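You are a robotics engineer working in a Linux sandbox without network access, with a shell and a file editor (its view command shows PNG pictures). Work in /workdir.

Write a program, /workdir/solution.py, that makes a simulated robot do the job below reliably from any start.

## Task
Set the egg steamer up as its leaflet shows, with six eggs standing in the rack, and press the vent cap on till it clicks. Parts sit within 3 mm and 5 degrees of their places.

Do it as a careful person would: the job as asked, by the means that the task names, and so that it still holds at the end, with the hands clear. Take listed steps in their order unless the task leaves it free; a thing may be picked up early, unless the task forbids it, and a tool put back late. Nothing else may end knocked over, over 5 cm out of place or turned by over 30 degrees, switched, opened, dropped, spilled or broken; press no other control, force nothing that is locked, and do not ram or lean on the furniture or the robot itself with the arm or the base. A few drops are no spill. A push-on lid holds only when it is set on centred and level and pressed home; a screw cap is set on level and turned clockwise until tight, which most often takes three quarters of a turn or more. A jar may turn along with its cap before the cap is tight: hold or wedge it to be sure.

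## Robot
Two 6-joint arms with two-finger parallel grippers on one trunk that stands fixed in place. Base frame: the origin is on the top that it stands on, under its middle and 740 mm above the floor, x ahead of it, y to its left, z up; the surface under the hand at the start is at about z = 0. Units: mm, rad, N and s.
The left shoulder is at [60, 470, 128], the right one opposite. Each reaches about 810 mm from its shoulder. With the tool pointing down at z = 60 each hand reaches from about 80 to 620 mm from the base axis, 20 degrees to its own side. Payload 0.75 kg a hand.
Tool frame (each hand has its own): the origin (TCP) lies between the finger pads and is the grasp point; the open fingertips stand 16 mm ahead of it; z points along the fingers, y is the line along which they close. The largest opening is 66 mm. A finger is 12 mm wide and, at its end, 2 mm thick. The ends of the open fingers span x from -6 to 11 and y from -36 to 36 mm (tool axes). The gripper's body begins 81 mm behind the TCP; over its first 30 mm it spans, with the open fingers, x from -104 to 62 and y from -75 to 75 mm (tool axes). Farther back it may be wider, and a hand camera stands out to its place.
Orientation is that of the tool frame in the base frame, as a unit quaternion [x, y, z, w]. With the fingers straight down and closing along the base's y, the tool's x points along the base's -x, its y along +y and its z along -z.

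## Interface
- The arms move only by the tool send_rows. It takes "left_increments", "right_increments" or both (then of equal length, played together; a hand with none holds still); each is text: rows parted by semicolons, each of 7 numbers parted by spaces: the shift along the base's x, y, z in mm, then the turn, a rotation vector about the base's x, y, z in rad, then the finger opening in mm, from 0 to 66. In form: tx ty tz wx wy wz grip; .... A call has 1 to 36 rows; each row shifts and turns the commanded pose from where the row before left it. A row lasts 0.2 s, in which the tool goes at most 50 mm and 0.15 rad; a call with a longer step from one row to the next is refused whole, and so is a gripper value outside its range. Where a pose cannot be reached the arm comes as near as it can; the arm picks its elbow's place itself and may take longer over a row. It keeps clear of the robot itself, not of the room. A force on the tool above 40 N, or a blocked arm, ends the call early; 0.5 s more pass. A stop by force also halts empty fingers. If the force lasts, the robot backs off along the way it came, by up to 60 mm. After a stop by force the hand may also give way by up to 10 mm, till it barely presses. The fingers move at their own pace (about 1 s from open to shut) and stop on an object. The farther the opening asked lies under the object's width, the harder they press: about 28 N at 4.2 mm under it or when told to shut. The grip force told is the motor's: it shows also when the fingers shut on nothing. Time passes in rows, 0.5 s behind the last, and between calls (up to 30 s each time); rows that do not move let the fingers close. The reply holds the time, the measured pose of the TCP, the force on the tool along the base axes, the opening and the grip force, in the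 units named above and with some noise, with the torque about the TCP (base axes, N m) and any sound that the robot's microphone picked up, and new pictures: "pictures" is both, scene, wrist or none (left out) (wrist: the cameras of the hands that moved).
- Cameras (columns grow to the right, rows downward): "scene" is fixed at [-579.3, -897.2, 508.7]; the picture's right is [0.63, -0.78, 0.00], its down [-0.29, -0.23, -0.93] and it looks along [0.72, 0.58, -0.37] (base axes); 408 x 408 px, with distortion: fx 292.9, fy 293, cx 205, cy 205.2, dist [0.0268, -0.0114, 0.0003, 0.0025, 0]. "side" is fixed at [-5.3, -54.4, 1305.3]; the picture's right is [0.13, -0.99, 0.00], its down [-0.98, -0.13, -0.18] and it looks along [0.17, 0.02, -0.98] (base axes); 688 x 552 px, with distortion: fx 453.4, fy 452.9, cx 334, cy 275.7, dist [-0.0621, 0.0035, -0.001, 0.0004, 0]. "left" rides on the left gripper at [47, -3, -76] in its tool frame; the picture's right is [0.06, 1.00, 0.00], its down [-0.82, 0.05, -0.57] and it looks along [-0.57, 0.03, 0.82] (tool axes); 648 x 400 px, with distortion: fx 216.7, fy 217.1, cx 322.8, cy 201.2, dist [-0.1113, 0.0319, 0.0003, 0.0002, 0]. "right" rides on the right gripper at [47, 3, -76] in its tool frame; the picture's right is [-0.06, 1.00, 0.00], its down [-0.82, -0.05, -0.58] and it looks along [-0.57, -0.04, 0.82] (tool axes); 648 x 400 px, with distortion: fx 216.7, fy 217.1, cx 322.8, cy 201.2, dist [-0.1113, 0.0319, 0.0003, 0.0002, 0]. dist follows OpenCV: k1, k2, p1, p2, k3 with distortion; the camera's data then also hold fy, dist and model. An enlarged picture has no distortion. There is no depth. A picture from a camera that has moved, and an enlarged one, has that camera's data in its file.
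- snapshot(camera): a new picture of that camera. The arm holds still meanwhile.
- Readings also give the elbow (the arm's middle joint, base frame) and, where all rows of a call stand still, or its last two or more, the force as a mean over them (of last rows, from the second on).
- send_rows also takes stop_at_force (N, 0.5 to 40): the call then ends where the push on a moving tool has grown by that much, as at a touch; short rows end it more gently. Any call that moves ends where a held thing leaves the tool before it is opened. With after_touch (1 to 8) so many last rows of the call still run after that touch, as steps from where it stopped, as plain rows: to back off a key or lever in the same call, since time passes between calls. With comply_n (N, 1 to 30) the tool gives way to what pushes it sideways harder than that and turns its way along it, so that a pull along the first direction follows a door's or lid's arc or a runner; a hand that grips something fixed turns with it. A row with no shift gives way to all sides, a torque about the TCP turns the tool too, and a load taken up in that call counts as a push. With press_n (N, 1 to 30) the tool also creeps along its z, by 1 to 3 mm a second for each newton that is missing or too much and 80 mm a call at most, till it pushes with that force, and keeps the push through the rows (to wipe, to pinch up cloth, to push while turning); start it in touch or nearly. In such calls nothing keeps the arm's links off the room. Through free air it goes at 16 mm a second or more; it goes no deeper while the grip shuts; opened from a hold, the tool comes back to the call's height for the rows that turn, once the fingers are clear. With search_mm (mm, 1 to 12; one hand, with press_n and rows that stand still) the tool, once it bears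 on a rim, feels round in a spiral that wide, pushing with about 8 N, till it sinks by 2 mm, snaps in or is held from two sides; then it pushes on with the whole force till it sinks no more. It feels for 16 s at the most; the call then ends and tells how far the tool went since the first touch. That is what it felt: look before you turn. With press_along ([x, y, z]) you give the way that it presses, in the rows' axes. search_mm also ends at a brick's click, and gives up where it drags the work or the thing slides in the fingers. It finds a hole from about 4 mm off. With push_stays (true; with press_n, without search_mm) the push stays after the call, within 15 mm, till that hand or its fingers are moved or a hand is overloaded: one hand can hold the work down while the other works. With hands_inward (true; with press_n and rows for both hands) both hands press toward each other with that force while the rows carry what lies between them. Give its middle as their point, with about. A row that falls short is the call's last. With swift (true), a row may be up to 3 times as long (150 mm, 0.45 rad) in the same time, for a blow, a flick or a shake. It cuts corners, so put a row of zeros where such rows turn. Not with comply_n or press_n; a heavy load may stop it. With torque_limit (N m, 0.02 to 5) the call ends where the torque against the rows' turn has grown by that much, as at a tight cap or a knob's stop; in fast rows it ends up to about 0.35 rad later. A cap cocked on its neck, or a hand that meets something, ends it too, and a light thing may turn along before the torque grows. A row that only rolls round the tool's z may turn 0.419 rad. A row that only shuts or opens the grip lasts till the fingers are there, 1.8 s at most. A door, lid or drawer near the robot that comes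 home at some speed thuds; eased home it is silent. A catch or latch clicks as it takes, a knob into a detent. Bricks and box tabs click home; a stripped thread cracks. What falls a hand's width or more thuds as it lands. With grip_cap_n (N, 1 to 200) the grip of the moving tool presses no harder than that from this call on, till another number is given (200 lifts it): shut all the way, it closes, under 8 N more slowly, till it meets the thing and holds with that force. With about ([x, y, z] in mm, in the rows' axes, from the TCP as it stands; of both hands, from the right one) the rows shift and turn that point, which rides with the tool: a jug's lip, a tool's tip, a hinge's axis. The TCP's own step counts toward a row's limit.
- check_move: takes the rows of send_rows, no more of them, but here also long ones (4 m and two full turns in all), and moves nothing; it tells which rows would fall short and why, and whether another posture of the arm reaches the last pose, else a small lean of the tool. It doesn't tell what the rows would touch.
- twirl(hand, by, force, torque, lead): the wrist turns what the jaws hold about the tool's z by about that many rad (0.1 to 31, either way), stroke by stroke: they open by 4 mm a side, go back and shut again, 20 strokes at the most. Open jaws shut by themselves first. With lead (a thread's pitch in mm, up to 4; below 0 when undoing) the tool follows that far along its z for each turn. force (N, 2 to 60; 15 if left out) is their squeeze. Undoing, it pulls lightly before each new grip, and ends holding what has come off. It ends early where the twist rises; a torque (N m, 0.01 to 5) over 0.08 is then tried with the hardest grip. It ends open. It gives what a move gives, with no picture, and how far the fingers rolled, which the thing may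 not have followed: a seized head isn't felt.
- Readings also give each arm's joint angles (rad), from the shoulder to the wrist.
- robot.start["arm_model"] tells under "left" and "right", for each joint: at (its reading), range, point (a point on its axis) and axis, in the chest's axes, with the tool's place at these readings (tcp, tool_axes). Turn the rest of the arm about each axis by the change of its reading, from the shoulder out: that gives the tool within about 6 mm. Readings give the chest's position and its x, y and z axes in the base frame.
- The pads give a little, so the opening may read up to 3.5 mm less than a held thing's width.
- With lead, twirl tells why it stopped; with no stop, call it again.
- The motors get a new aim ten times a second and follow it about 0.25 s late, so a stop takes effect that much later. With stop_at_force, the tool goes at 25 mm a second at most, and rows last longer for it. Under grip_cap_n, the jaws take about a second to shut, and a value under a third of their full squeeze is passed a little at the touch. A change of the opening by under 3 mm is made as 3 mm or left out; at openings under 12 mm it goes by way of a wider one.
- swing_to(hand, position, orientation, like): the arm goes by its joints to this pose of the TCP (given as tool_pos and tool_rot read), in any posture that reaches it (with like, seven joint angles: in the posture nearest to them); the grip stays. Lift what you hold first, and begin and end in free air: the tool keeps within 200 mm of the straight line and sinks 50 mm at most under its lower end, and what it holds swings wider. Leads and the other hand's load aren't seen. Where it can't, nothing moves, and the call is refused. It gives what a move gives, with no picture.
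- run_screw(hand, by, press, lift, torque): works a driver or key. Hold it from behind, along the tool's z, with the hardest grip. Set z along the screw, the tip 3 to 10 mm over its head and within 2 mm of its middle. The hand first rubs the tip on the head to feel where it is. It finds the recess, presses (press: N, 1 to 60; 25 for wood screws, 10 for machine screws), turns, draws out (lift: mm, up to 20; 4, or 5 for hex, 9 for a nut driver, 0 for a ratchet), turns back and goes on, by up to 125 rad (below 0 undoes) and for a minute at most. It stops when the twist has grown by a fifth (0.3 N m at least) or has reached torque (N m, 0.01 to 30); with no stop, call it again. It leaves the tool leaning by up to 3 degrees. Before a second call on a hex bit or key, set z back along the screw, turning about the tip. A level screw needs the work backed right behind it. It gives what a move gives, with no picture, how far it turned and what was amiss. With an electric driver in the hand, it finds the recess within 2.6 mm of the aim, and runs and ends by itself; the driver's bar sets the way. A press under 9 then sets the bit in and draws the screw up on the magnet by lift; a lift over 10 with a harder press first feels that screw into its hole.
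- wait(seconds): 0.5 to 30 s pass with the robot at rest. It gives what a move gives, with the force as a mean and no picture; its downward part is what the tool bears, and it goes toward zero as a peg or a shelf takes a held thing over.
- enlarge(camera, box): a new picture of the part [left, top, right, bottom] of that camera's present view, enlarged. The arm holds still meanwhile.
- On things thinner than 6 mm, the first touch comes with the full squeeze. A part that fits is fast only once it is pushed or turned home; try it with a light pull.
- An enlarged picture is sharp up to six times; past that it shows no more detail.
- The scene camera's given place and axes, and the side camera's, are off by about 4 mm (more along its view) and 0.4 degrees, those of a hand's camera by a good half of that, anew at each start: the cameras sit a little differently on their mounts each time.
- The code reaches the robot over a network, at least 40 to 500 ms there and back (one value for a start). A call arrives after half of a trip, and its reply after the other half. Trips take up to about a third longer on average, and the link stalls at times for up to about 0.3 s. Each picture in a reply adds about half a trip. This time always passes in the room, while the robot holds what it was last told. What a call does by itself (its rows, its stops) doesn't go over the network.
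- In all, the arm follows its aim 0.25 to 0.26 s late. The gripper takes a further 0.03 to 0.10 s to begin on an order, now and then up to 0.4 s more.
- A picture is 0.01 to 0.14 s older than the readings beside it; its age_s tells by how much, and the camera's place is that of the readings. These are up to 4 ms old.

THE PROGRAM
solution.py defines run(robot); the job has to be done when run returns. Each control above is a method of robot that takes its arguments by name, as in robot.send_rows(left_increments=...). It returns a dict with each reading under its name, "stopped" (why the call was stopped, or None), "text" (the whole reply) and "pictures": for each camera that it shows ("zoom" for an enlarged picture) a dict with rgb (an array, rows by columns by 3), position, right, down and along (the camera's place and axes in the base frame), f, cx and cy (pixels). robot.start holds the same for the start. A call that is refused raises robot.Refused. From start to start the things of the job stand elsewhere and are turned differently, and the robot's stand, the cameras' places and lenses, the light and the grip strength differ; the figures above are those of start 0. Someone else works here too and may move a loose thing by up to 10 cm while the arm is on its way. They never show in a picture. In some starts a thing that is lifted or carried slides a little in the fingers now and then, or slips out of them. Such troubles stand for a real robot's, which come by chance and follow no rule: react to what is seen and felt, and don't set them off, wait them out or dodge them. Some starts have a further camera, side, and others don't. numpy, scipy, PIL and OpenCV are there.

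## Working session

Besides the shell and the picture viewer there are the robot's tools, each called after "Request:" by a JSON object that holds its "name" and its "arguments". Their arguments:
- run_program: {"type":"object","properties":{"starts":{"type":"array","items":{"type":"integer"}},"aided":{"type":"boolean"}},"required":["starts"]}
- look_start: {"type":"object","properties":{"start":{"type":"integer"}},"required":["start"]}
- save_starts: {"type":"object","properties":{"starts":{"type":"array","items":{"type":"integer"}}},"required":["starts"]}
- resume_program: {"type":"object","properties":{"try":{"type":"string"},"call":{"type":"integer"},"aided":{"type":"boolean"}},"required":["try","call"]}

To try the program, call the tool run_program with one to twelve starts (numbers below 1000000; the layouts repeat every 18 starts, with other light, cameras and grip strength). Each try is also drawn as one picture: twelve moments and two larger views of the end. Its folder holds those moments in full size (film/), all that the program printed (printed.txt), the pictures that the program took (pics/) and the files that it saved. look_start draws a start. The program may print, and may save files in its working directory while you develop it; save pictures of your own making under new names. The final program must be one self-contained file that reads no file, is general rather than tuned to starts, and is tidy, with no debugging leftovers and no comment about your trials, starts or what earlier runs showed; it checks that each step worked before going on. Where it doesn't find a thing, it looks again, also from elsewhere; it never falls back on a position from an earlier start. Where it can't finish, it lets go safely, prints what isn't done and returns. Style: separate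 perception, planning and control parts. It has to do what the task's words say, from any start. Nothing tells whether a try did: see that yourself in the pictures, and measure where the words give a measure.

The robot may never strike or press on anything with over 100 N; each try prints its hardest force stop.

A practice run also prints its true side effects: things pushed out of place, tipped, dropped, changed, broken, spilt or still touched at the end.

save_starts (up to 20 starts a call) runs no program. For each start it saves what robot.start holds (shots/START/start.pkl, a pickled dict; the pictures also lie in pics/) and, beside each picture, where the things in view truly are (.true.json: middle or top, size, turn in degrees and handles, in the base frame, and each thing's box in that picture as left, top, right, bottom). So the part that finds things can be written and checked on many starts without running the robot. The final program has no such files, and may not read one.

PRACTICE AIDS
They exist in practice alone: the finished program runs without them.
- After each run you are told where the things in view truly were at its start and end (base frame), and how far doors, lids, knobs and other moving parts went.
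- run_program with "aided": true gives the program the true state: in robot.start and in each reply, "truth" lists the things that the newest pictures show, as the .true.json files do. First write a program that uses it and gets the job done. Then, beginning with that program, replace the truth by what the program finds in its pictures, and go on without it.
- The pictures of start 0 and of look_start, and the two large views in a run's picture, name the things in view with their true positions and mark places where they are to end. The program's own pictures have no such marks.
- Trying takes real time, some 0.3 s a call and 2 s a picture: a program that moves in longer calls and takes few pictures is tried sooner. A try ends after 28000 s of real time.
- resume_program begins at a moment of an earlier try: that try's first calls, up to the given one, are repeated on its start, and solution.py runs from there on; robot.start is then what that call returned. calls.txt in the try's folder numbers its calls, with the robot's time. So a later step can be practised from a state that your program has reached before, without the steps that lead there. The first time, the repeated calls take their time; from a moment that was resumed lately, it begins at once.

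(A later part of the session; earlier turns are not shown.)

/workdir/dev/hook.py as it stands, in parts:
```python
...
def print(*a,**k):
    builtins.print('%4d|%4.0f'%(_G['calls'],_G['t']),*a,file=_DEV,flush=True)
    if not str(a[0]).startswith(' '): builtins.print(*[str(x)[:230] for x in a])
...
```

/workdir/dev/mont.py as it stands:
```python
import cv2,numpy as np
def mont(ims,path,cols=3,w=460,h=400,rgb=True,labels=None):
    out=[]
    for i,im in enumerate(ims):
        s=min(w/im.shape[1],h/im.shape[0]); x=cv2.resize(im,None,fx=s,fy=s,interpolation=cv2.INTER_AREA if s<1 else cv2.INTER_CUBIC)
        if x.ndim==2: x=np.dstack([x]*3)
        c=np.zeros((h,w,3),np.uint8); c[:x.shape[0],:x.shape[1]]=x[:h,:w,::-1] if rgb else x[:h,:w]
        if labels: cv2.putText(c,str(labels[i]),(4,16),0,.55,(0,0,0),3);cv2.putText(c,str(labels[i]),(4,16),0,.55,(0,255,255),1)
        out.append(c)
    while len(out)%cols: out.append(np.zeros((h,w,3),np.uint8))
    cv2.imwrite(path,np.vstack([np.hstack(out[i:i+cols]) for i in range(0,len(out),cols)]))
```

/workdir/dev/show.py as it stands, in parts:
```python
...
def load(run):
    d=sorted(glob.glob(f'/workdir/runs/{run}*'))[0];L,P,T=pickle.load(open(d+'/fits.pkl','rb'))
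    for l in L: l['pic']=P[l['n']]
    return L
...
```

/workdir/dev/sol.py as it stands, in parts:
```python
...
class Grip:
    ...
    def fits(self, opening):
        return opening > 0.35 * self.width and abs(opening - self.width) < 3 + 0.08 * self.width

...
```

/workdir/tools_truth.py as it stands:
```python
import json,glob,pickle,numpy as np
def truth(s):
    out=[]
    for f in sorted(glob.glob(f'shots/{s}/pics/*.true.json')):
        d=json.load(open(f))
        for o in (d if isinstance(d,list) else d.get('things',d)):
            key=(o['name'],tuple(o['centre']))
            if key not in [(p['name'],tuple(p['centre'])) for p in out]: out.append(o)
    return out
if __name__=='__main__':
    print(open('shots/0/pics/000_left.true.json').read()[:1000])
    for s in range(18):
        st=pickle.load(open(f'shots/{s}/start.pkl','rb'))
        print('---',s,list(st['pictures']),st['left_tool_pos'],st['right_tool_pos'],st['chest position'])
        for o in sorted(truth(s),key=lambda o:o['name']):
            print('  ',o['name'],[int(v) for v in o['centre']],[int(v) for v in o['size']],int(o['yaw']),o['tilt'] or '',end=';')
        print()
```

View /workdir/tmp/m0.png

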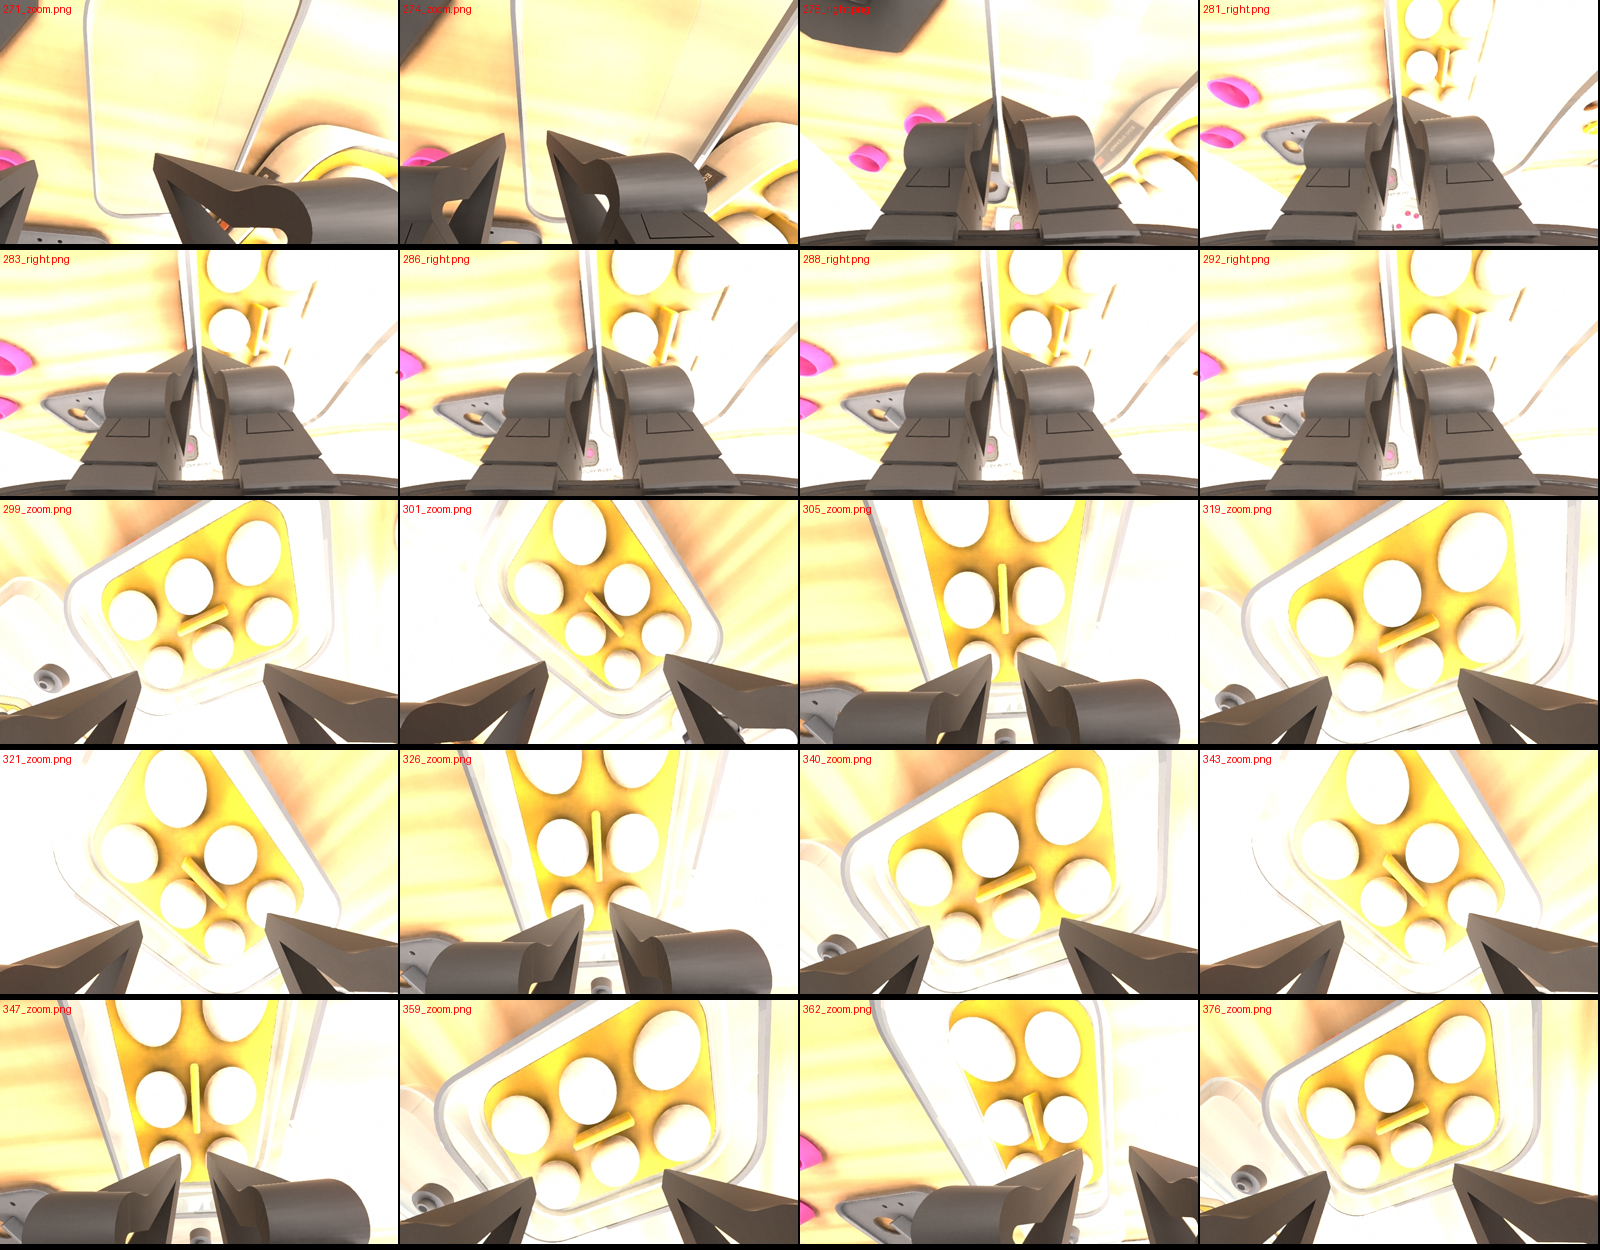

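```bash
cd /workdir; python - <<'E'
from PIL import Image, ImageDraw
import glob
fs=[f for f in sorted(glob.glob('runs/042_start250010/pics/*.png')) if 377<int(f.split('/')[-1][:3])]
print(len(fs))
W=Image.new('RGB',(1600,8*165))
for k,f in enumerate(fs[:48]):
    i=Image.open(f).convert('RGB'); i.thumbnail((264,163)); ImageDraw.Draw(i).text((3,3),f.split('/')[-1],fill=(255,0,0)); W.paste(i,(266*(k%6),165*(k//6)))
W.save('tmp/m0.png'); print([f.split('/')[-1][:-4] for f in fs[48:]])
E
cat src/20_fitting.py; sed -n 150,330p src/25_world.py
```

```text
65
['527_zoom', '528_zoom', '529_zoom', '531_zoom', '534_zoom', '538_zoom', '540_zoom', '542_zoom', '547_zoom', '551_zoom', '554_zoom', '557_zoom', '561_zoom', '564_zoom', '566_zoom', '568_zoom', '580_zoom']
# =============================================================================
# Perception: pictures and edge fitting
# =============================================================================

def edge_field(rgb, blur=1.0):
    """Colour gradients of a picture (6 channels) and the level of their noise."""
    tones = cv2.GaussianBlur(16 * np.sqrt(rgb.astype(np.float32) + 8), (0, 0), blur)
    gradients = np.dstack([cv2.Sobel(tones, -1, 1, 0), cv2.Sobel(tones, -1, 0, 1)]) / 8
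    strength = np.linalg.norm(gradients[::3, ::3], axis=2)
    return gradients, max(1.5, 2.0 * np.median(strength[strength > 0]))


def direction_field(gradients, noise):
    """Edge direction at each pixel as (cos, sin) of twice its angle, faded where weak."""
    gx, gy = gradients[..., :3], gradients[..., 3:]
    field = np.dstack([(gx * gx - gy * gy).sum(2), 2 * (gx * gy).sum(2)])
    return field / (np.linalg.norm(field, axis=2, keepdims=True) + np.float32(2 * noise ** 2))


def doubled(normals):
    """Directions as (cos, sin) of twice their angle, which makes their sign immaterial."""
    return np.c_[normals[:, 0] ** 2 - normals[:, 1] ** 2, 2 * normals.prod(1)]


def sample(image, pixels):
    """Values of an image of any number of channels at a 2-D grid of pixel positions."""
    grid = pixels.astype(np.float32)
    return np.dstack([cv2.remap(image[..., i:i + 3], grid, None, cv2.INTER_LINEAR)
                      for i in range(0, image.shape[2], 3)])


class Picture:
    """One picture with its lens. `given` is the camera's pose as the robot reads it."""

    def __init__(self, camera, data):
        self.camera, self.rgb = camera, data["rgb"]
        self.size = np.array(self.rgb.shape[1::-1])
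        self.focal = np.array([data["f"], data.get("fy", data["f"])])
        self.centre = np.array([data["cx"], data["cy"]])
        self.lens = np.array(data.get("dist", np.zeros(5)), float)
        axes = np.transpose([data["right"], data["down"], data["along"]])
        self.given = pose(Rotation.from_matrix(axes).as_matrix(), data["position"])
        self._edges, self._directions = None, {}

    def project(self, points):
        """Pixels of points given in the camera's frame."""
        flat = np.clip(points[..., :2] / np.maximum(points[..., 2:], 1e-3), -3, 3)
        x, y = flat[..., 0], flat[..., 1]
        k1, k2, p1, p2, k3 = self.lens
        r2 = x * x + y * y
        gain = 1 + r2 * (k1 + r2 * (k2 + r2 * k3))
        bent = np.stack([x * gain + 2 * p1 * x * y + p2 * (r2 + 2 * x * x),
                         y * gain + p1 * (r2 + 2 * y * y) + 2 * p2 * x * y], -1)
        return bent * self.focal + self.centre

    def shows(self, points, border=3):
        pixels = self.project(points)
        inside = ((pixels > border) & (pixels < self.size - 1 - border)).all(-1)
        return inside & (points[..., 2] > 10)

    @property
    def edges(self):
        if self._edges is None:
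            self._edges = edge_field(self.rgb)
        return self._edges

    def directions(self, blur):
        if blur not in self._directions:
            self._directions[blur] = cv2.GaussianBlur(direction_field(*self.edges), (0, 0), blur)
        return self._directions[blur]


@dataclass
class Fit:
    """Result of an edge fit, as a twist of the thing about its origin."""
    twist: np.ndarray       # best guess, prior included
    weight: np.ndarray      # information matrix of the picture alone
    pull: np.ndarray        # information vector of the picture alone
    score: float            # how much of the visible outline lies on edges, 0 to 1
    weakest: float          # the same for those edges whose direction fares worst
    seen: float             # how much of the outline was in view, 0 to 1

    def blunted(self, doubt):
        """The same fit, trusted no further than a covariance."""
        damping = np.linalg.inv(np.eye(6) + self.weight @ doubt)
        return replace(self, weight=damping @ self.weight, pull=damping @ self.pull)


class EdgeFitter:
    """Fits the pose of an outline to the edges of one picture."""

    HYPOTHESES = 6000
    FLOOR = spread(0.12, 0.2, 0.002, 0.001)     # no fit is trusted further than this

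    def __init__(self, picture, camera_pose):
        self.picture = picture
        self.to_camera = inverse(camera_pose)

    def fit(self, outline_at, start, prior):
        """`outline_at(pose)` gives the visible edges (n x 6, own frame) and their share."""
        edges, _ = outline_at(start)
        if len(edges) < 12:
            return None
        firmness = np.linalg.inv(prior)
        fits = [self._refine(outline_at, start, firmness, guess)
                for guess in self._search(edges[::len(edges) // 160 + 1], start, prior)]
        return max(filter(None, fits), default=None,
                   key=lambda fit: fit.score - 0.002 * fit.twist @ firmness @ fit.twist)

    def _refine(self, outline_at, start, firmness, twist):
        """Robust least squares on the distances to the nearest edges."""
        for number, window in enumerate((6, 4, 3, 3, 2.5, 2.5)):
            if number in (0, 3):
                edges, seen = outline_at(nudged(start, twist))
                if len(edges) < 12:
                    return None
            pixels, normals, motion, scale = self._image(edges, nudged(start, twist))
            slopes = np.einsum("ni,nij->nj", normals, motion)
            window = window * np.maximum(1, 0.4 * scale)
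            offsets, strength = self._nearest_edges(pixels, normals, window)
            wanted = offsets + slopes @ twist
            variance = (0.3 ** 2 + (0.25 * scale) ** 2) * max(1, len(edges) / 20)
            for _ in range(4):
                misfit = wanted - slopes @ twist
                trust = strength / (1 + (misfit / (0.3 * window)) ** 2) / variance
                weight, pull = (slopes.T * trust) @ slopes, (slopes.T * trust) @ wanted
                twist = np.linalg.solve(weight + firmness, pull)
        matched = strength * np.exp(-(misfit / (0.55 * window)) ** 2)
        by_direction = np.linalg.solve(normals.T @ normals + 0.02 * len(edges) * np.eye(2),
                                       (normals.T * matched) @ normals)
        weakest = np.linalg.eigvals(by_direction).real.min()
        return Fit(twist, weight, pull, matched.mean(), weakest, seen).blunted(self.FLOOR)

    def _image(self, edges, frame):
        """Pixels, normals, pixel motion for a twist, and pixels per mm of edge points."""
        def pixels_of(points):
            return self.picture.project(apply(self.to_camera, points))

        points = apply(frame, edges[:, :3])
        pixels = pixels_of(points)
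        shift = np.stack([pixels_of(points + 0.01 * axis) - pixels for axis in np.eye(3)], -1) * 100
        along = unit(np.einsum("nij,nj->ni", shift, edges[:, 3:] @ frame[:3, :3].T))
        spin = np.cross((points - frame[:3, 3])[:, None], shift)
        scale = self.picture.focal[0] / np.maximum(apply(self.to_camera, points)[:, 2], 10)
        return pixels, np.c_[-along[:, 1], along[:, 0]], np.concatenate([shift, spin], -1), scale

    def _search(self, edges, start, prior):
        """A few promising twists from grids over the prior, from coarse to fine."""
        _, normals, motion, _ = self._image(edges, start)
        root = np.linalg.cholesky(prior)
        effect = np.einsum("ni,nij->nj", normals, motion) @ root / np.sqrt(len(edges))
        _, pixels_per_sigma, modes = np.linalg.svd(effect, full_matrices=False)
        pixels_per_sigma = np.maximum(pixels_per_sigma, 1e-6)
        to_twist = root @ modes.T / pixels_per_sigma     # from a shift of the outline in pixels

        def ranked(middle, reach, blur):
            steps = np.floor(reach / (1.6 * blur))
            grid = 1.6 * blur * np.array(
                list(itertools.product(*(np.arange(-n, n + 1) for n in steps))))
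            pixels, normals, motion, _ = self._image(edges, nudged(start, to_twist @ middle))
            moved = (grid @ (motion @ to_twist).reshape(-1, 6).T).reshape(len(grid), -1, 2)
            field = sample(self.picture.directions(blur), pixels + moved)
            match = field.reshape(len(grid), -1) @ doubled(normals).ravel() / len(edges)
            unlikely = np.square((middle + grid) / pixels_per_sigma).sum(1)
            return middle + grid[np.argsort(0.004 / blur * unlikely - match)]

        reach, coarsest = 3 * pixels_per_sigma, 1.0
        while np.prod(2 * np.floor(reach / (1.6 * coarsest)) + 1) > self.HYPOTHESES:
            coarsest *= 1.5
        guesses, rest = [], ranked(np.zeros(6), reach, coarsest)
        while len(rest) and len(guesses) < (5 if coarsest > 2 else 2):
            best, blur = rest[0], coarsest
            rest = rest[np.abs(rest - best).max(1) > 3.3 * coarsest]
            while blur > 1.0:
                blur = max(1.0, blur / 1.5 ** 2)
                near = np.where(np.arange(6) < 3, 4.9, 1.7) * blur
                best = ranked(best, np.minimum(reach, near), blur)[0]
            guesses.append(to_twist @ best)
        return guesses

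    def _nearest_edges(self, pixels, normals, window):
        """Offset along each normal to the most plausible edge, and that edge's strength."""
        gradients, noise = self.picture.edges
        steps = np.linspace(-1, 1, 21)
        found = sample(gradients, pixels[:, None] + (window[:, None] * steps)[..., None]
                       * normals[:, None])
        nx, ny = normals[:, None, :1], normals[:, None, 1:]
        across = np.linalg.norm(found[..., :3] * nx + found[..., 3:] * ny, axis=2)
        along = np.linalg.norm(found[..., :3] * ny - found[..., 3:] * nx, axis=2)
        before, here, after = across[:, :-2], across[:, 1:-1], across[:, 2:]
        crisp = np.maximum(here - along[:, 1:-1], 0) * ((here >= before) & (here > after))
        strength = crisp ** 2 / (crisp ** 2 + noise ** 2)
        appeal = crisp / (crisp + noise) * np.exp(-1.5 * steps[1:-1] ** 2)
        pick = np.arange(len(pixels)), np.argmax(appeal, 1)
        curve = np.minimum(before[pick] - 2 * here[pick] + after[pick], -1e-6)
        fine = np.clip(0.5 * (before[pick] - after[pick]) / curve, -1, 1)
        return (steps[1:-1][pick[1]] + 0.1 * fine) * window, strength[pick]


            if thing.kind in (BASE, RACK):
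                self.loosen(thing, spread(0.2, 0, 0, 0.0015))

    def all_of(self, kind):
        return [thing for thing in self.things if thing.kind is kind]

    def loose(self, kind):
        return [thing for thing in self.all_of(kind) if not thing.support]

    def seated(self, kind):
        return [thing for thing in self.all_of(kind) if thing.support]

    def steamer(self):
        """The base and all that is seated on it."""
        return self.all_of(BASE) + [thing for thing in self.things if thing.support]

    def held(self):
        return next((thing for thing in self.things if thing.holder), None)

    def arm_moved(self, hand, q):
        """Take a new joint reading; the arm's residue fades with the way it has gone."""
        arm = self.arms[hand]
        way = twist_between(arm.linkage.tool(arm.q), arm.linkage.tool(q))
        kept = np.exp(-(np.linalg.norm(way[:3]) + 200 * np.linalg.norm(way[3:])) / 200)
        part = arm.residue_slot
        self.errors[part] *= kept
        self.covariance[part] *= kept
        self.covariance[:, part] *= kept
        self.covariance[part, part] += (1 - kept ** 2) * np.diag(arm.RESIDUE_SIGMA ** 2)
        arm.q = q

    # ---- what a camera sees

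    def camera_pose(self, picture):
        if picture.camera in self.arms:
            return self.arms[picture.camera].camera()
        return nudged(picture.given, self.errors[self.fixed_cameras[picture.camera]])

    def behind_fingers(self, hand, points):
        """Which points the fingers hide from the hand's own camera."""
        arm = self.arms[hand]
        to_camera = inverse(arm.camera())
        seen = apply(to_camera, points)
        flat = seen[:, :2] / np.maximum(seen[:, 2:], 1)
        hidden = np.zeros(len(points), bool)
        for corners in finger_hulls(arm.opening):
            corners = apply(to_camera @ arm.tool(), corners)
            hull = cv2.convexHull(np.float32(corners[:, :2] / np.maximum(corners[:, 2:], 3)))[:, 0]
            sides = unit(np.roll(hull, -1, 0) - hull)
            outside = (flat[:, None] - hull) * np.c_[sides[:, 1], -sides[:, 0]]
            hidden |= outside.sum(2).max(1) < 0.025
        return hidden

    def in_view(self, picture, points, bodies):
        """Which points of the first of some (kind, pose) bodies show in a picture."""
        camera = self.camera_pose(picture)
        shown = picture.shows(apply(inverse(camera), points))
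        if picture.camera in self.arms:
            shown &= ~self.behind_fingers(picture.camera, points)
        steps = np.r_[np.arange(1.5, 30, 1.5), np.arange(30, 150, 2.5)]
        for other, (kind, frame) in enumerate(bodies):
            starts = apply(inverse(frame), points[shown])
            toward = apply(inverse(frame), camera[:3, 3]) - starts
            rays = starts[:, None] + steps[:, None] * unit(toward)[:, None]
            near = ((np.hypot(rays[..., 0], rays[..., 1]) < kind.radius)
                    & (rays[..., 2] > kind.bottom) & (rays[..., 2] < kind.top)
                    & (steps < np.linalg.norm(toward, axis=1)[:, None]))
            near[near] = kind.clearance(rays[near], opaque_only=True) < (0.2 if other else -0.6)
            shown[shown] = ~near.any(1)
        return shown

    def bodies_near(self, frame, reach, but=None):
        poses = [(thing.kind, thing.pose()) for thing in self.things if thing is not but]
        return [(kind, other) for kind, other in poses
                if distance(other, frame) < reach + kind.radius]

    def visible_outline(self, picture, kind, frame, bodies):
        """The visible edges of a part, and their share of those that face the camera."""
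        eye = apply(inverse(frame), self.camera_pose(picture)[:3, 3])
        edges = kind.outline(eye)
        shown = self.in_view(picture, apply(frame, edges[:, :3]), [(kind, frame)] + bodies)
        return edges[shown], shown.mean()

    # ---- measuring

    def _slopes(self, picture, point, thing=None):
        """Twist about `point` of a thing against the camera, for each entry of the state."""
        slopes = np.zeros((6, len(self.errors)))
        if picture.camera in self.arms:
            arm = self.arms[picture.camera]
            slopes[:, arm.slot] = -arm.camera_slopes(point)
        else:
            slopes[:, self.fixed_cameras[picture.camera]] = -lever(picture.given[:3, 3], point)
        while thing:
            slopes[:, thing.slot] = (lever(thing.pose()[:3, 3], point)
                                     @ in_parent_axes(thing.parent_pose()))
            if thing.holder:
                slopes[:, thing.holder.slot] += thing.holder.tool_slopes(point)
            thing = thing.support
        return slopes

    def _update(self, slopes, weight, pull):
        cross = self.covariance @ slopes.T
        gain = cross @ np.linalg.inv(np.eye(6) + weight @ slopes @ cross)
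        self.errors += gain @ pull
        self.covariance -= gain @ weight @ cross.T
        self.covariance = (self.covariance + self.covariance.T) / 2
        for thing in self.things:
            thing.local = nudged(thing.local, self.errors[thing.slot])
            self.errors[thing.slot] = 0

    def _fit(self, picture, outline_at, frame, slopes, doubt=0):
        prior = slopes @ self.covariance @ slopes.T + doubt + EdgeFitter.FLOOR
        return EdgeFitter(picture, self.camera_pose(picture)).fit(outline_at, frame, prior)

    def try_out(self, picture, kind, frame, doubt, thing=None):
        """Fit a part that is guessed to be at a pose, without taking the result in."""
        bodies = self.bodies_near(frame, kind.radius + 70, thing)

        def outline_at(at):
            edges, share = self.visible_outline(picture, kind, at, bodies)
            return thing.as_gripped(edges) if thing else edges, share

        slopes = self._slopes(picture, frame[:3, 3], thing)
        return self._fit(picture, outline_at, frame, slopes, doubt)

    def measure(self, picture, thing, doubt=np.zeros((6, 6))):
        """Fit a known thing, allowing for a further doubt about its local pose."""
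        axes = in_parent_axes(thing.parent_pose())
        return self.try_out(picture, thing.kind, thing.pose(), axes @ doubt @ axes.T, thing)

    def outline_of(self, picture, thing):
        """The visible edges of a known thing, and their share of those that face the camera."""
        frame = thing.pose()
        bodies = self.bodies_near(frame, thing.kind.radius + 70, thing)
        return self.visible_outline(picture, thing.kind, frame, bodies)

    def measure_together(self, picture, things, doubt=0):
        """Fit things as one rigid outline that moves with the first.

        Such a fit is hard to mislead but not fine. There is none if too little shows.
        """
        frame, edges = things[0].pose(), []
        for thing in things:
            own, relative = self.outline_of(picture, thing)[0], inverse(frame) @ thing.pose()
            edges.append(np.c_[apply(relative, own[:, :3]), own[:, 3:] @ relative[:3, :3].T])
        edges = np.vstack(edges)
        if len(edges) <= 80:
            return None
        slopes = self._slopes(picture, frame[:3, 3], things[0])
        fit = self._fit(picture, lambda at: (edges, 1.0), frame, slopes, doubt)
        return fit.blunted(spread(1.0, 1.0, 0.005, 0.005))

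    def accept(self, picture, thing, fit):
        self._update(self._slopes(picture, thing.pose()[:3, 3], thing), fit.weight, fit.pull)

    def sight_fingers(self, picture):
        """Learn how a hand camera sits from where its own fingertips show."""
        arm = self.arms[picture.camera]
        tool, edges = arm.tool(), finger_edges(arm.opening)
        slopes = self._slopes(picture, tool[:3, 3])
        slopes[:, arm.slot] += arm.tool_slopes(tool[:3, 3])
        fit = self._fit(picture, lambda at: (edges, 1.0), tool, slopes)
        if fit.score > 0.55:
            self._update(slopes, fit.weight, fit.pull)
```

View /workdir/tmp/m0.png

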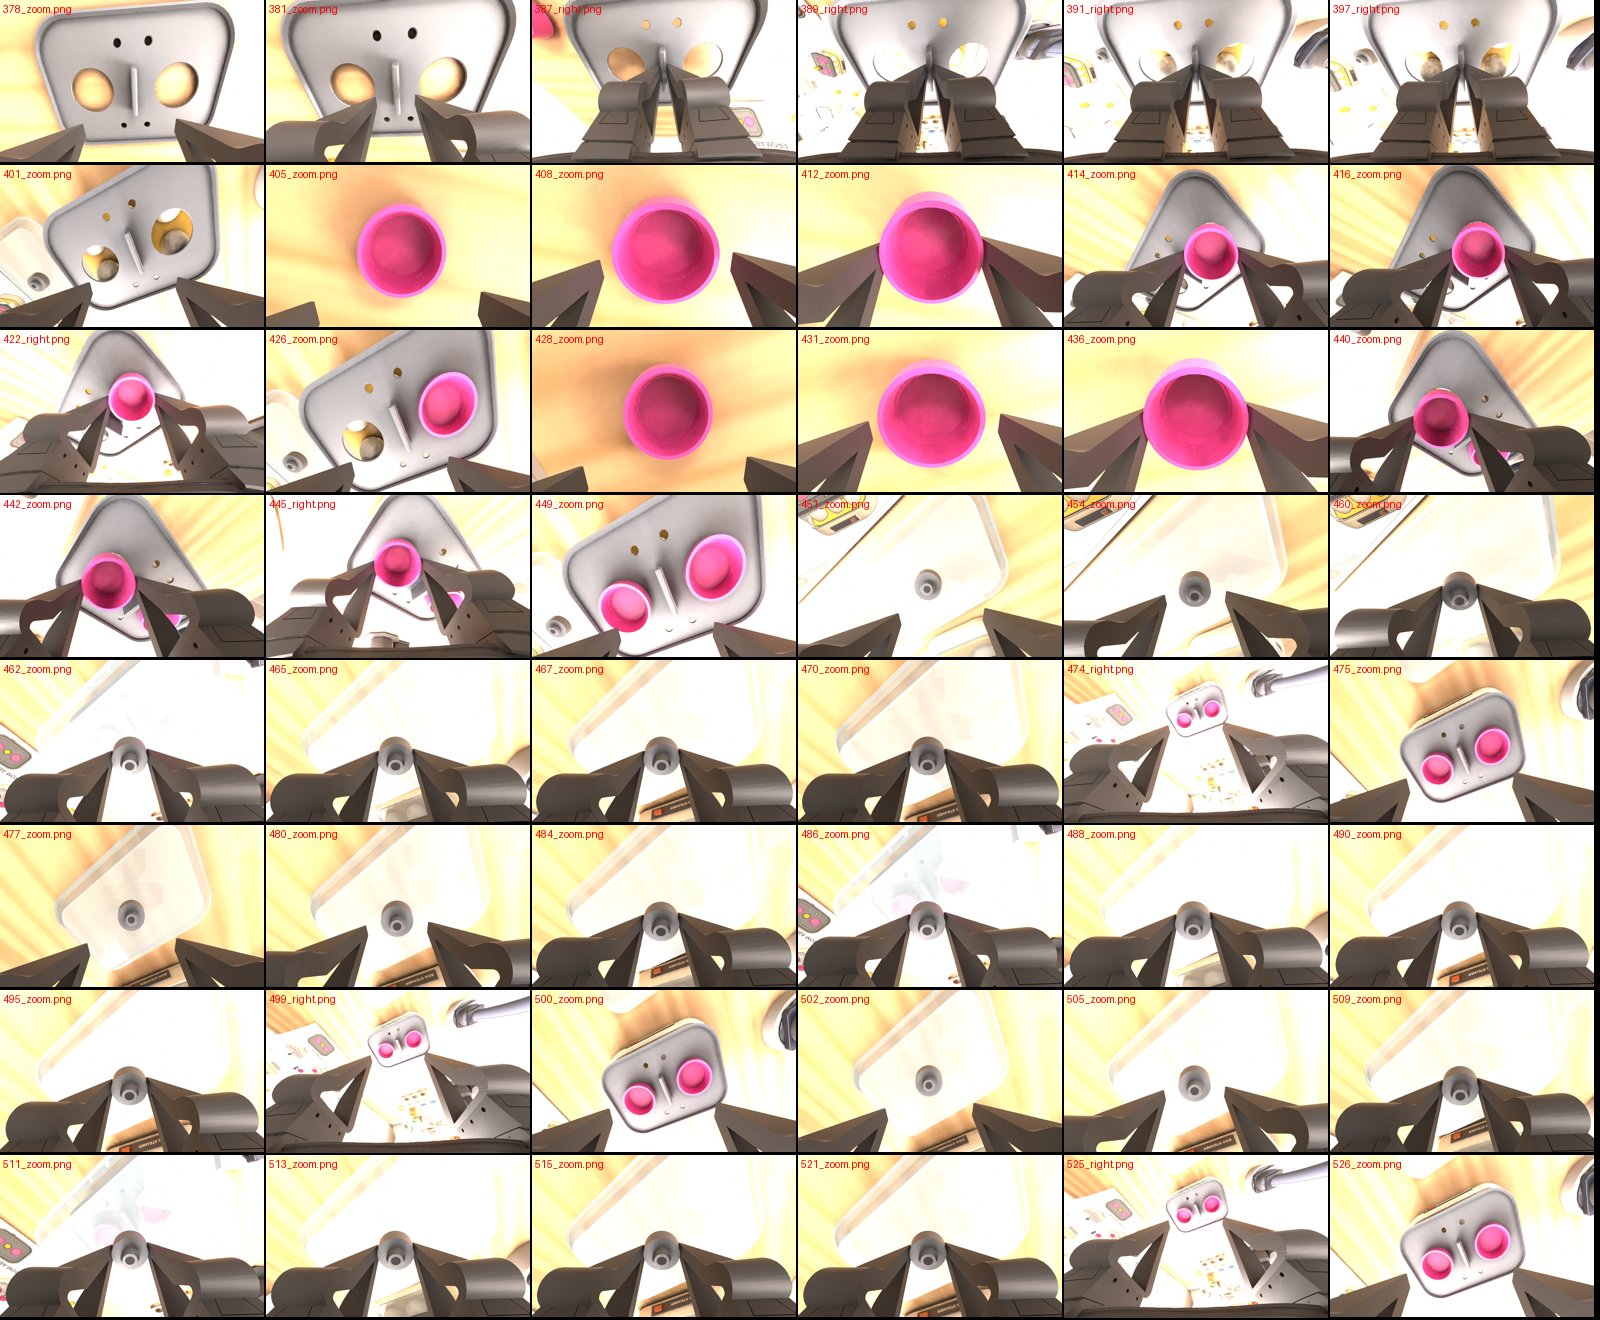

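```bash
cd /workdir; python - <<'E'
import cv2,glob,numpy as np
r='runs/042_start250010/pics/'
tiles=[]
for n in (462,486,511,534,540,542,547,551,554,557,561,564,566,568,580,283,319,391):
    f=glob.glob(r+'%d_*.png'%n)[0]; im=cv2.imread(f)
    dark=cv2.erode(cv2.GaussianBlur(im,(0,0),1).min(2),np.ones((7,7),np.uint8))
    o=im.copy(); 
    o[dark>225]=(255,200,120); o[dark>235]=(120,220,120); o[dark>245]=(60,60,220)
    t=np.hstack([cv2.resize(im,(266,164)),cv2.resize(o,(266,164))]); cv2.putText(t,str(n),(3,14),0,.5,(0,0,255),1); tiles.append(t)
cv2.imwrite('tmp/m0.png',np.vstack([np.hstack(tiles[i:i+3]) for i in range(0,18,3)]))
E
cat dev/replay.py | head -40; ls runs/041*/fits.pkl runs/040*/fits.pkl runs/039*/fits.pkl | wc -l
```

```text
import sys;sys.path.insert(0,'/workdir/dev');sys.path.insert(0,'/workdir')
import sol,pickle,glob,time,json
from sol import *
from mont import mont
from tools_truth import truth
np.set_printoptions(suppress=True,linewidth=200,precision=2)
KIND={'steamer base':BASE,'water dish':DISH,'egg rack':RACK,'clear collar':COLLAR,'upper tier':TIER,'steamer lid':LID,'white egg':EGG,'omelette cup':CUP,'vent cap':CAP}
def T_of(o):
    k=KIND[o['name']];T=pose(turn_z(np.radians(o['yaw'])),[*o['centre'][:2],o['foot_top_z'][0]-k.bottom])
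    if k is BASE: T=T@pose(origin=(0,2,0))
    return T
16
```

View /workdir/tmp/m0.png

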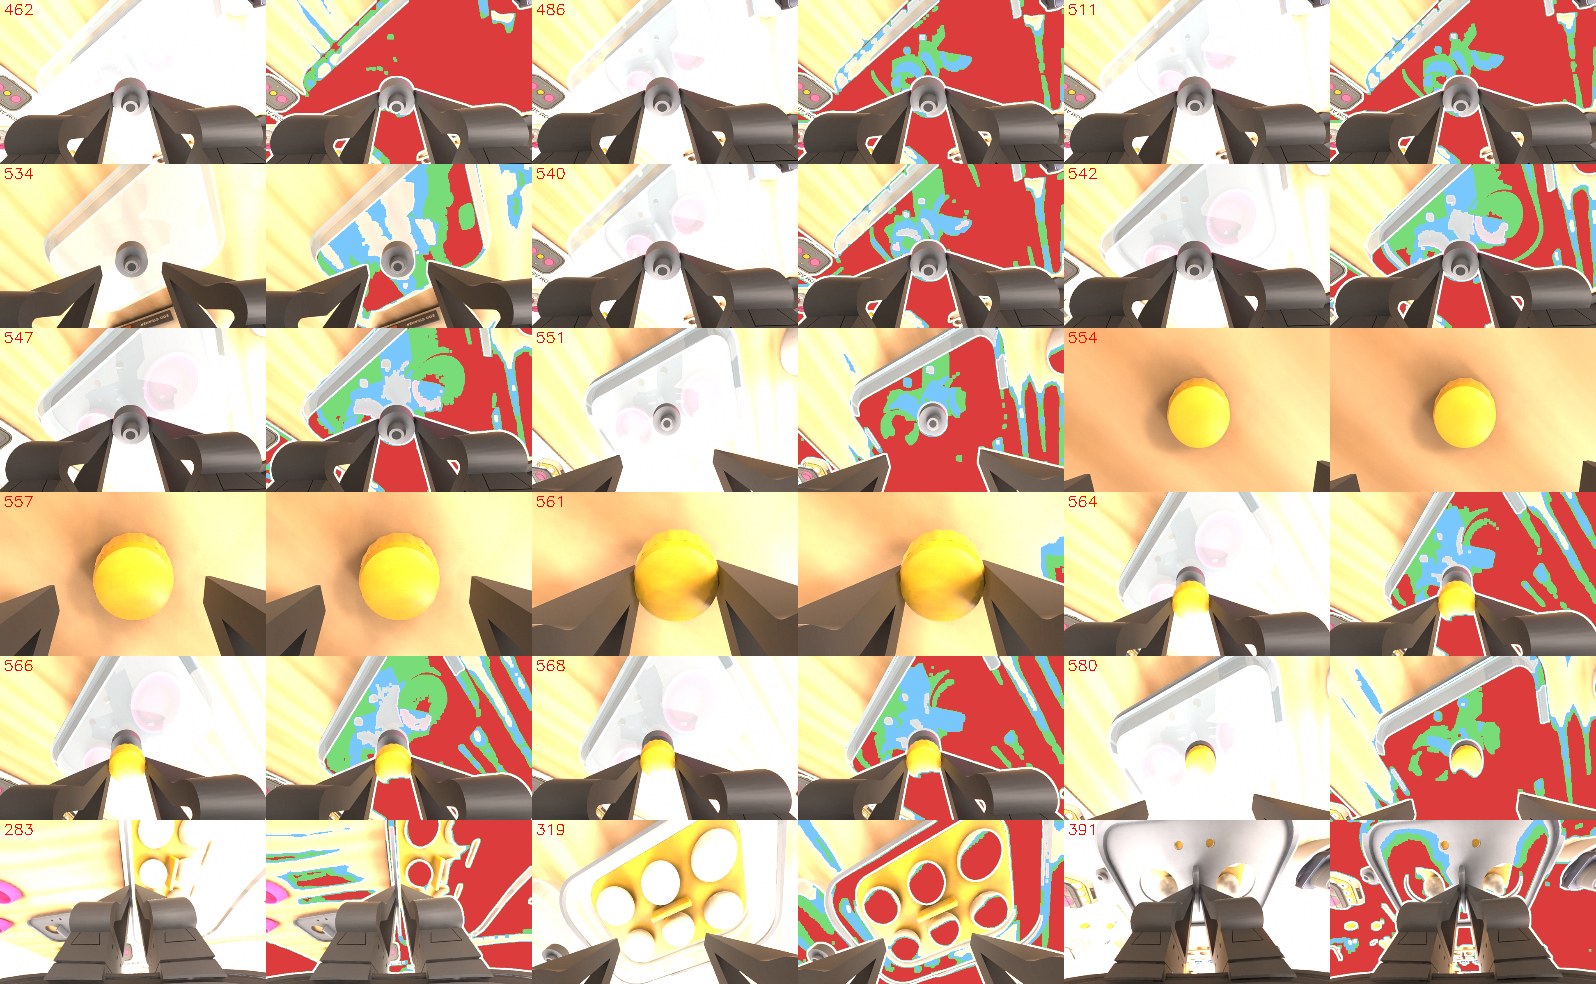

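```bash
cd /workdir; cat > tmp/glare.py <<'E'
import cv2,glob,numpy as np,json,os
from multiprocessing import Pool
def one(d):
    fs=sorted(glob.glob(d+'/pics/*.png'))[::3]
    v=[]
    for f in fs:
        p=json.load(open(f[:-4]+'.json'))['position']
        if p[2]>480: continue
        im=cv2.imread(f); v.append((cv2.erode(im.min(2),np.ones((7,7),np.uint8))>245).mean())
    return d,len(v),(np.round(np.percentile(v,[50,90,100]),2) if v else None)
ds=sorted(glob.glob('runs/0[234]*_start*'))
seen={}
for d in ds: seen[d.split('start')[1]]=d
with Pool(6) as p:
    r=[x for x in p.map(one,list(seen.values())) if x[1]>5]
for d,n,q in sorted(r,key=lambda x:-x[2][1])[:14]: print(d,n,q,os.path.exists(d+'/fits.pkl'))
print(len(r))
E
nproc; time python tmp/glare.py; cat dev/show.py; cat dev/sol.py | head -20
```

```text
2
runs/042_start250010 55 [0.08 0.31 0.44] False
runs/036_start11 269 [0.   0.05 0.29] True
runs/041_start7208 41 [0.   0.05 0.11] True
runs/041_start91810 46 [0.02 0.05 0.11] True
runs/036_start9 115 [0.   0.04 0.07] True
runs/034_start16 58 [0.01 0.04 0.05] True
runs/037_start29 47 [0.   0.04 0.09] True
runs/039_start505 40 [0.   0.04 0.07] True
runs/042_start250001 43 [0.   0.04 0.05] False
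runs/042_start250003 50 [0.   0.04 0.06] False
runs/042_start250008 51 [0.   0.04 0.07] False
runs/042_start250009 47 [0.   0.04 0.07] False
runs/027_start0 47 [0.   0.03 0.06] True
runs/031_start8 38 [0.   0.03 0.05] True
59
"""show.py run n1 n2 ... : overlays of logged fits (red = fitted, blue = prior if -p)"""
import sys,os;sys.path.insert(0,'/workdir/dev')
from replay import *
KN={k.name:k for k in KIND.values()}
class Fake(World):
    def __init__(s,l):
        s.l=l;s.things=[]
        class A:
            opening=l['opening']
            def camera(a): return l['camT']
            def tool(a): return l['tool']
        s.arms={l['cam']:A()} if l['tool'] is not None else {}
    def camera_pose(s,p): return s.l['camT']
def pic(l):
    d=dict(l['pic']);d['rgb']=cv2.imdecode(d['rgb'],1);return Picture(l['cam'],d)
def edges(l,p,T):
    return Fake(l).visible_outline(p,KN[l['kind']],T,[(KN[k],B) for k,B in l['bodies']])
def refit(l,p=None):
    p=p or pic(l);return EdgeFitter(p,l['camT']).fit(lambda at:edges(l,p,at),l['T0'],l['S']+EdgeFitter.FLOOR)
def draw(im,l,p,T,col,k=2):
    e,_=edges(l,p,T)
    for u in p.project(apply(inverse(l['camT'])@T,e[:,:3])): cv2.circle(im,tuple(int(v) for v in np.round(((u+.5)*k-.5)*16)),20,col,-1,cv2.LINE_AA,4)
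def load(run):
    d=sorted(glob.glob(f'/workdir/runs/{run}*'))[0];L,P,T=pickle.load(open(d+'/fits.pkl','rb'))
    for l in L: l['pic']=P[l['n']]
    return L
if __name__=='__main__':
    L=load(sys.argv[1]);ims=[];lab=[]
    for n in [int(a) for a in sys.argv[2:] if a[0]!='-']:
        ls=[l for l in L if l['n']==n];p=pic(ls[0]);im=cv2.resize((255*(p.rgb/255)**.85).astype(np.uint8),None,fx=2,fy=2,interpolation=cv2.INTER_CUBIC);t='#%d '%n
        for l,c in zip(ls,[(255,0,0),(0,200,0),(255,0,255),(0,200,200)]*9):
            if '-p' in sys.argv: draw(im,l,p,l['T0'],(0,0,255))
            if '-r' in sys.argv:
                f=refit(l,p);l['T']=f and nudged(l['T0'],f.twist);l['score']=f and f.score
            if l['T'] is not None:
                if '-n' not in sys.argv: draw(im,l,p,l['T'],c)
                t+='%s %.2f '%(l['kind'],l['score'])
        ims.append(im);lab.append(t)
    c=2 if len(ims)<=6 else 3
    W=int(os.environ.get('W',1400));mont(ims,'/workdir/tmp/m0.png',c,W//c,int(W//c*.62),labels=lab)
"""Set the egg steamer up as its leaflet shows.

Order of work: water dish, egg rack, six eggs, clear collar, upper tier, two
omelette cups, lid, vent cap (pressed on until it clicks).

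The file has five parts:
  models      shapes of the steamer's parts, of the hand and of the arm
  perception  finds parts in pictures and fits their edges; one Kalman filter
              holds their poses together with the errors of arms and cameras
  planning    chooses hand, grasp and path, free of collisions
  control     moves the soft arms to within a millimetre and works the fingers
  job         picks, places and checks each part, and recovers from mishaps

Lengths are in mm, angles in rad. A pose is a 4 x 4 matrix. A twist is a shift
and a rotation vector, six numbers, taken about a stated point.
"""
import contextlib
import itertools
from collections import Counter
from dataclasses import dataclass, replace
real	0m26.912s
user	0m51.759s
sys	0m1.141s
```

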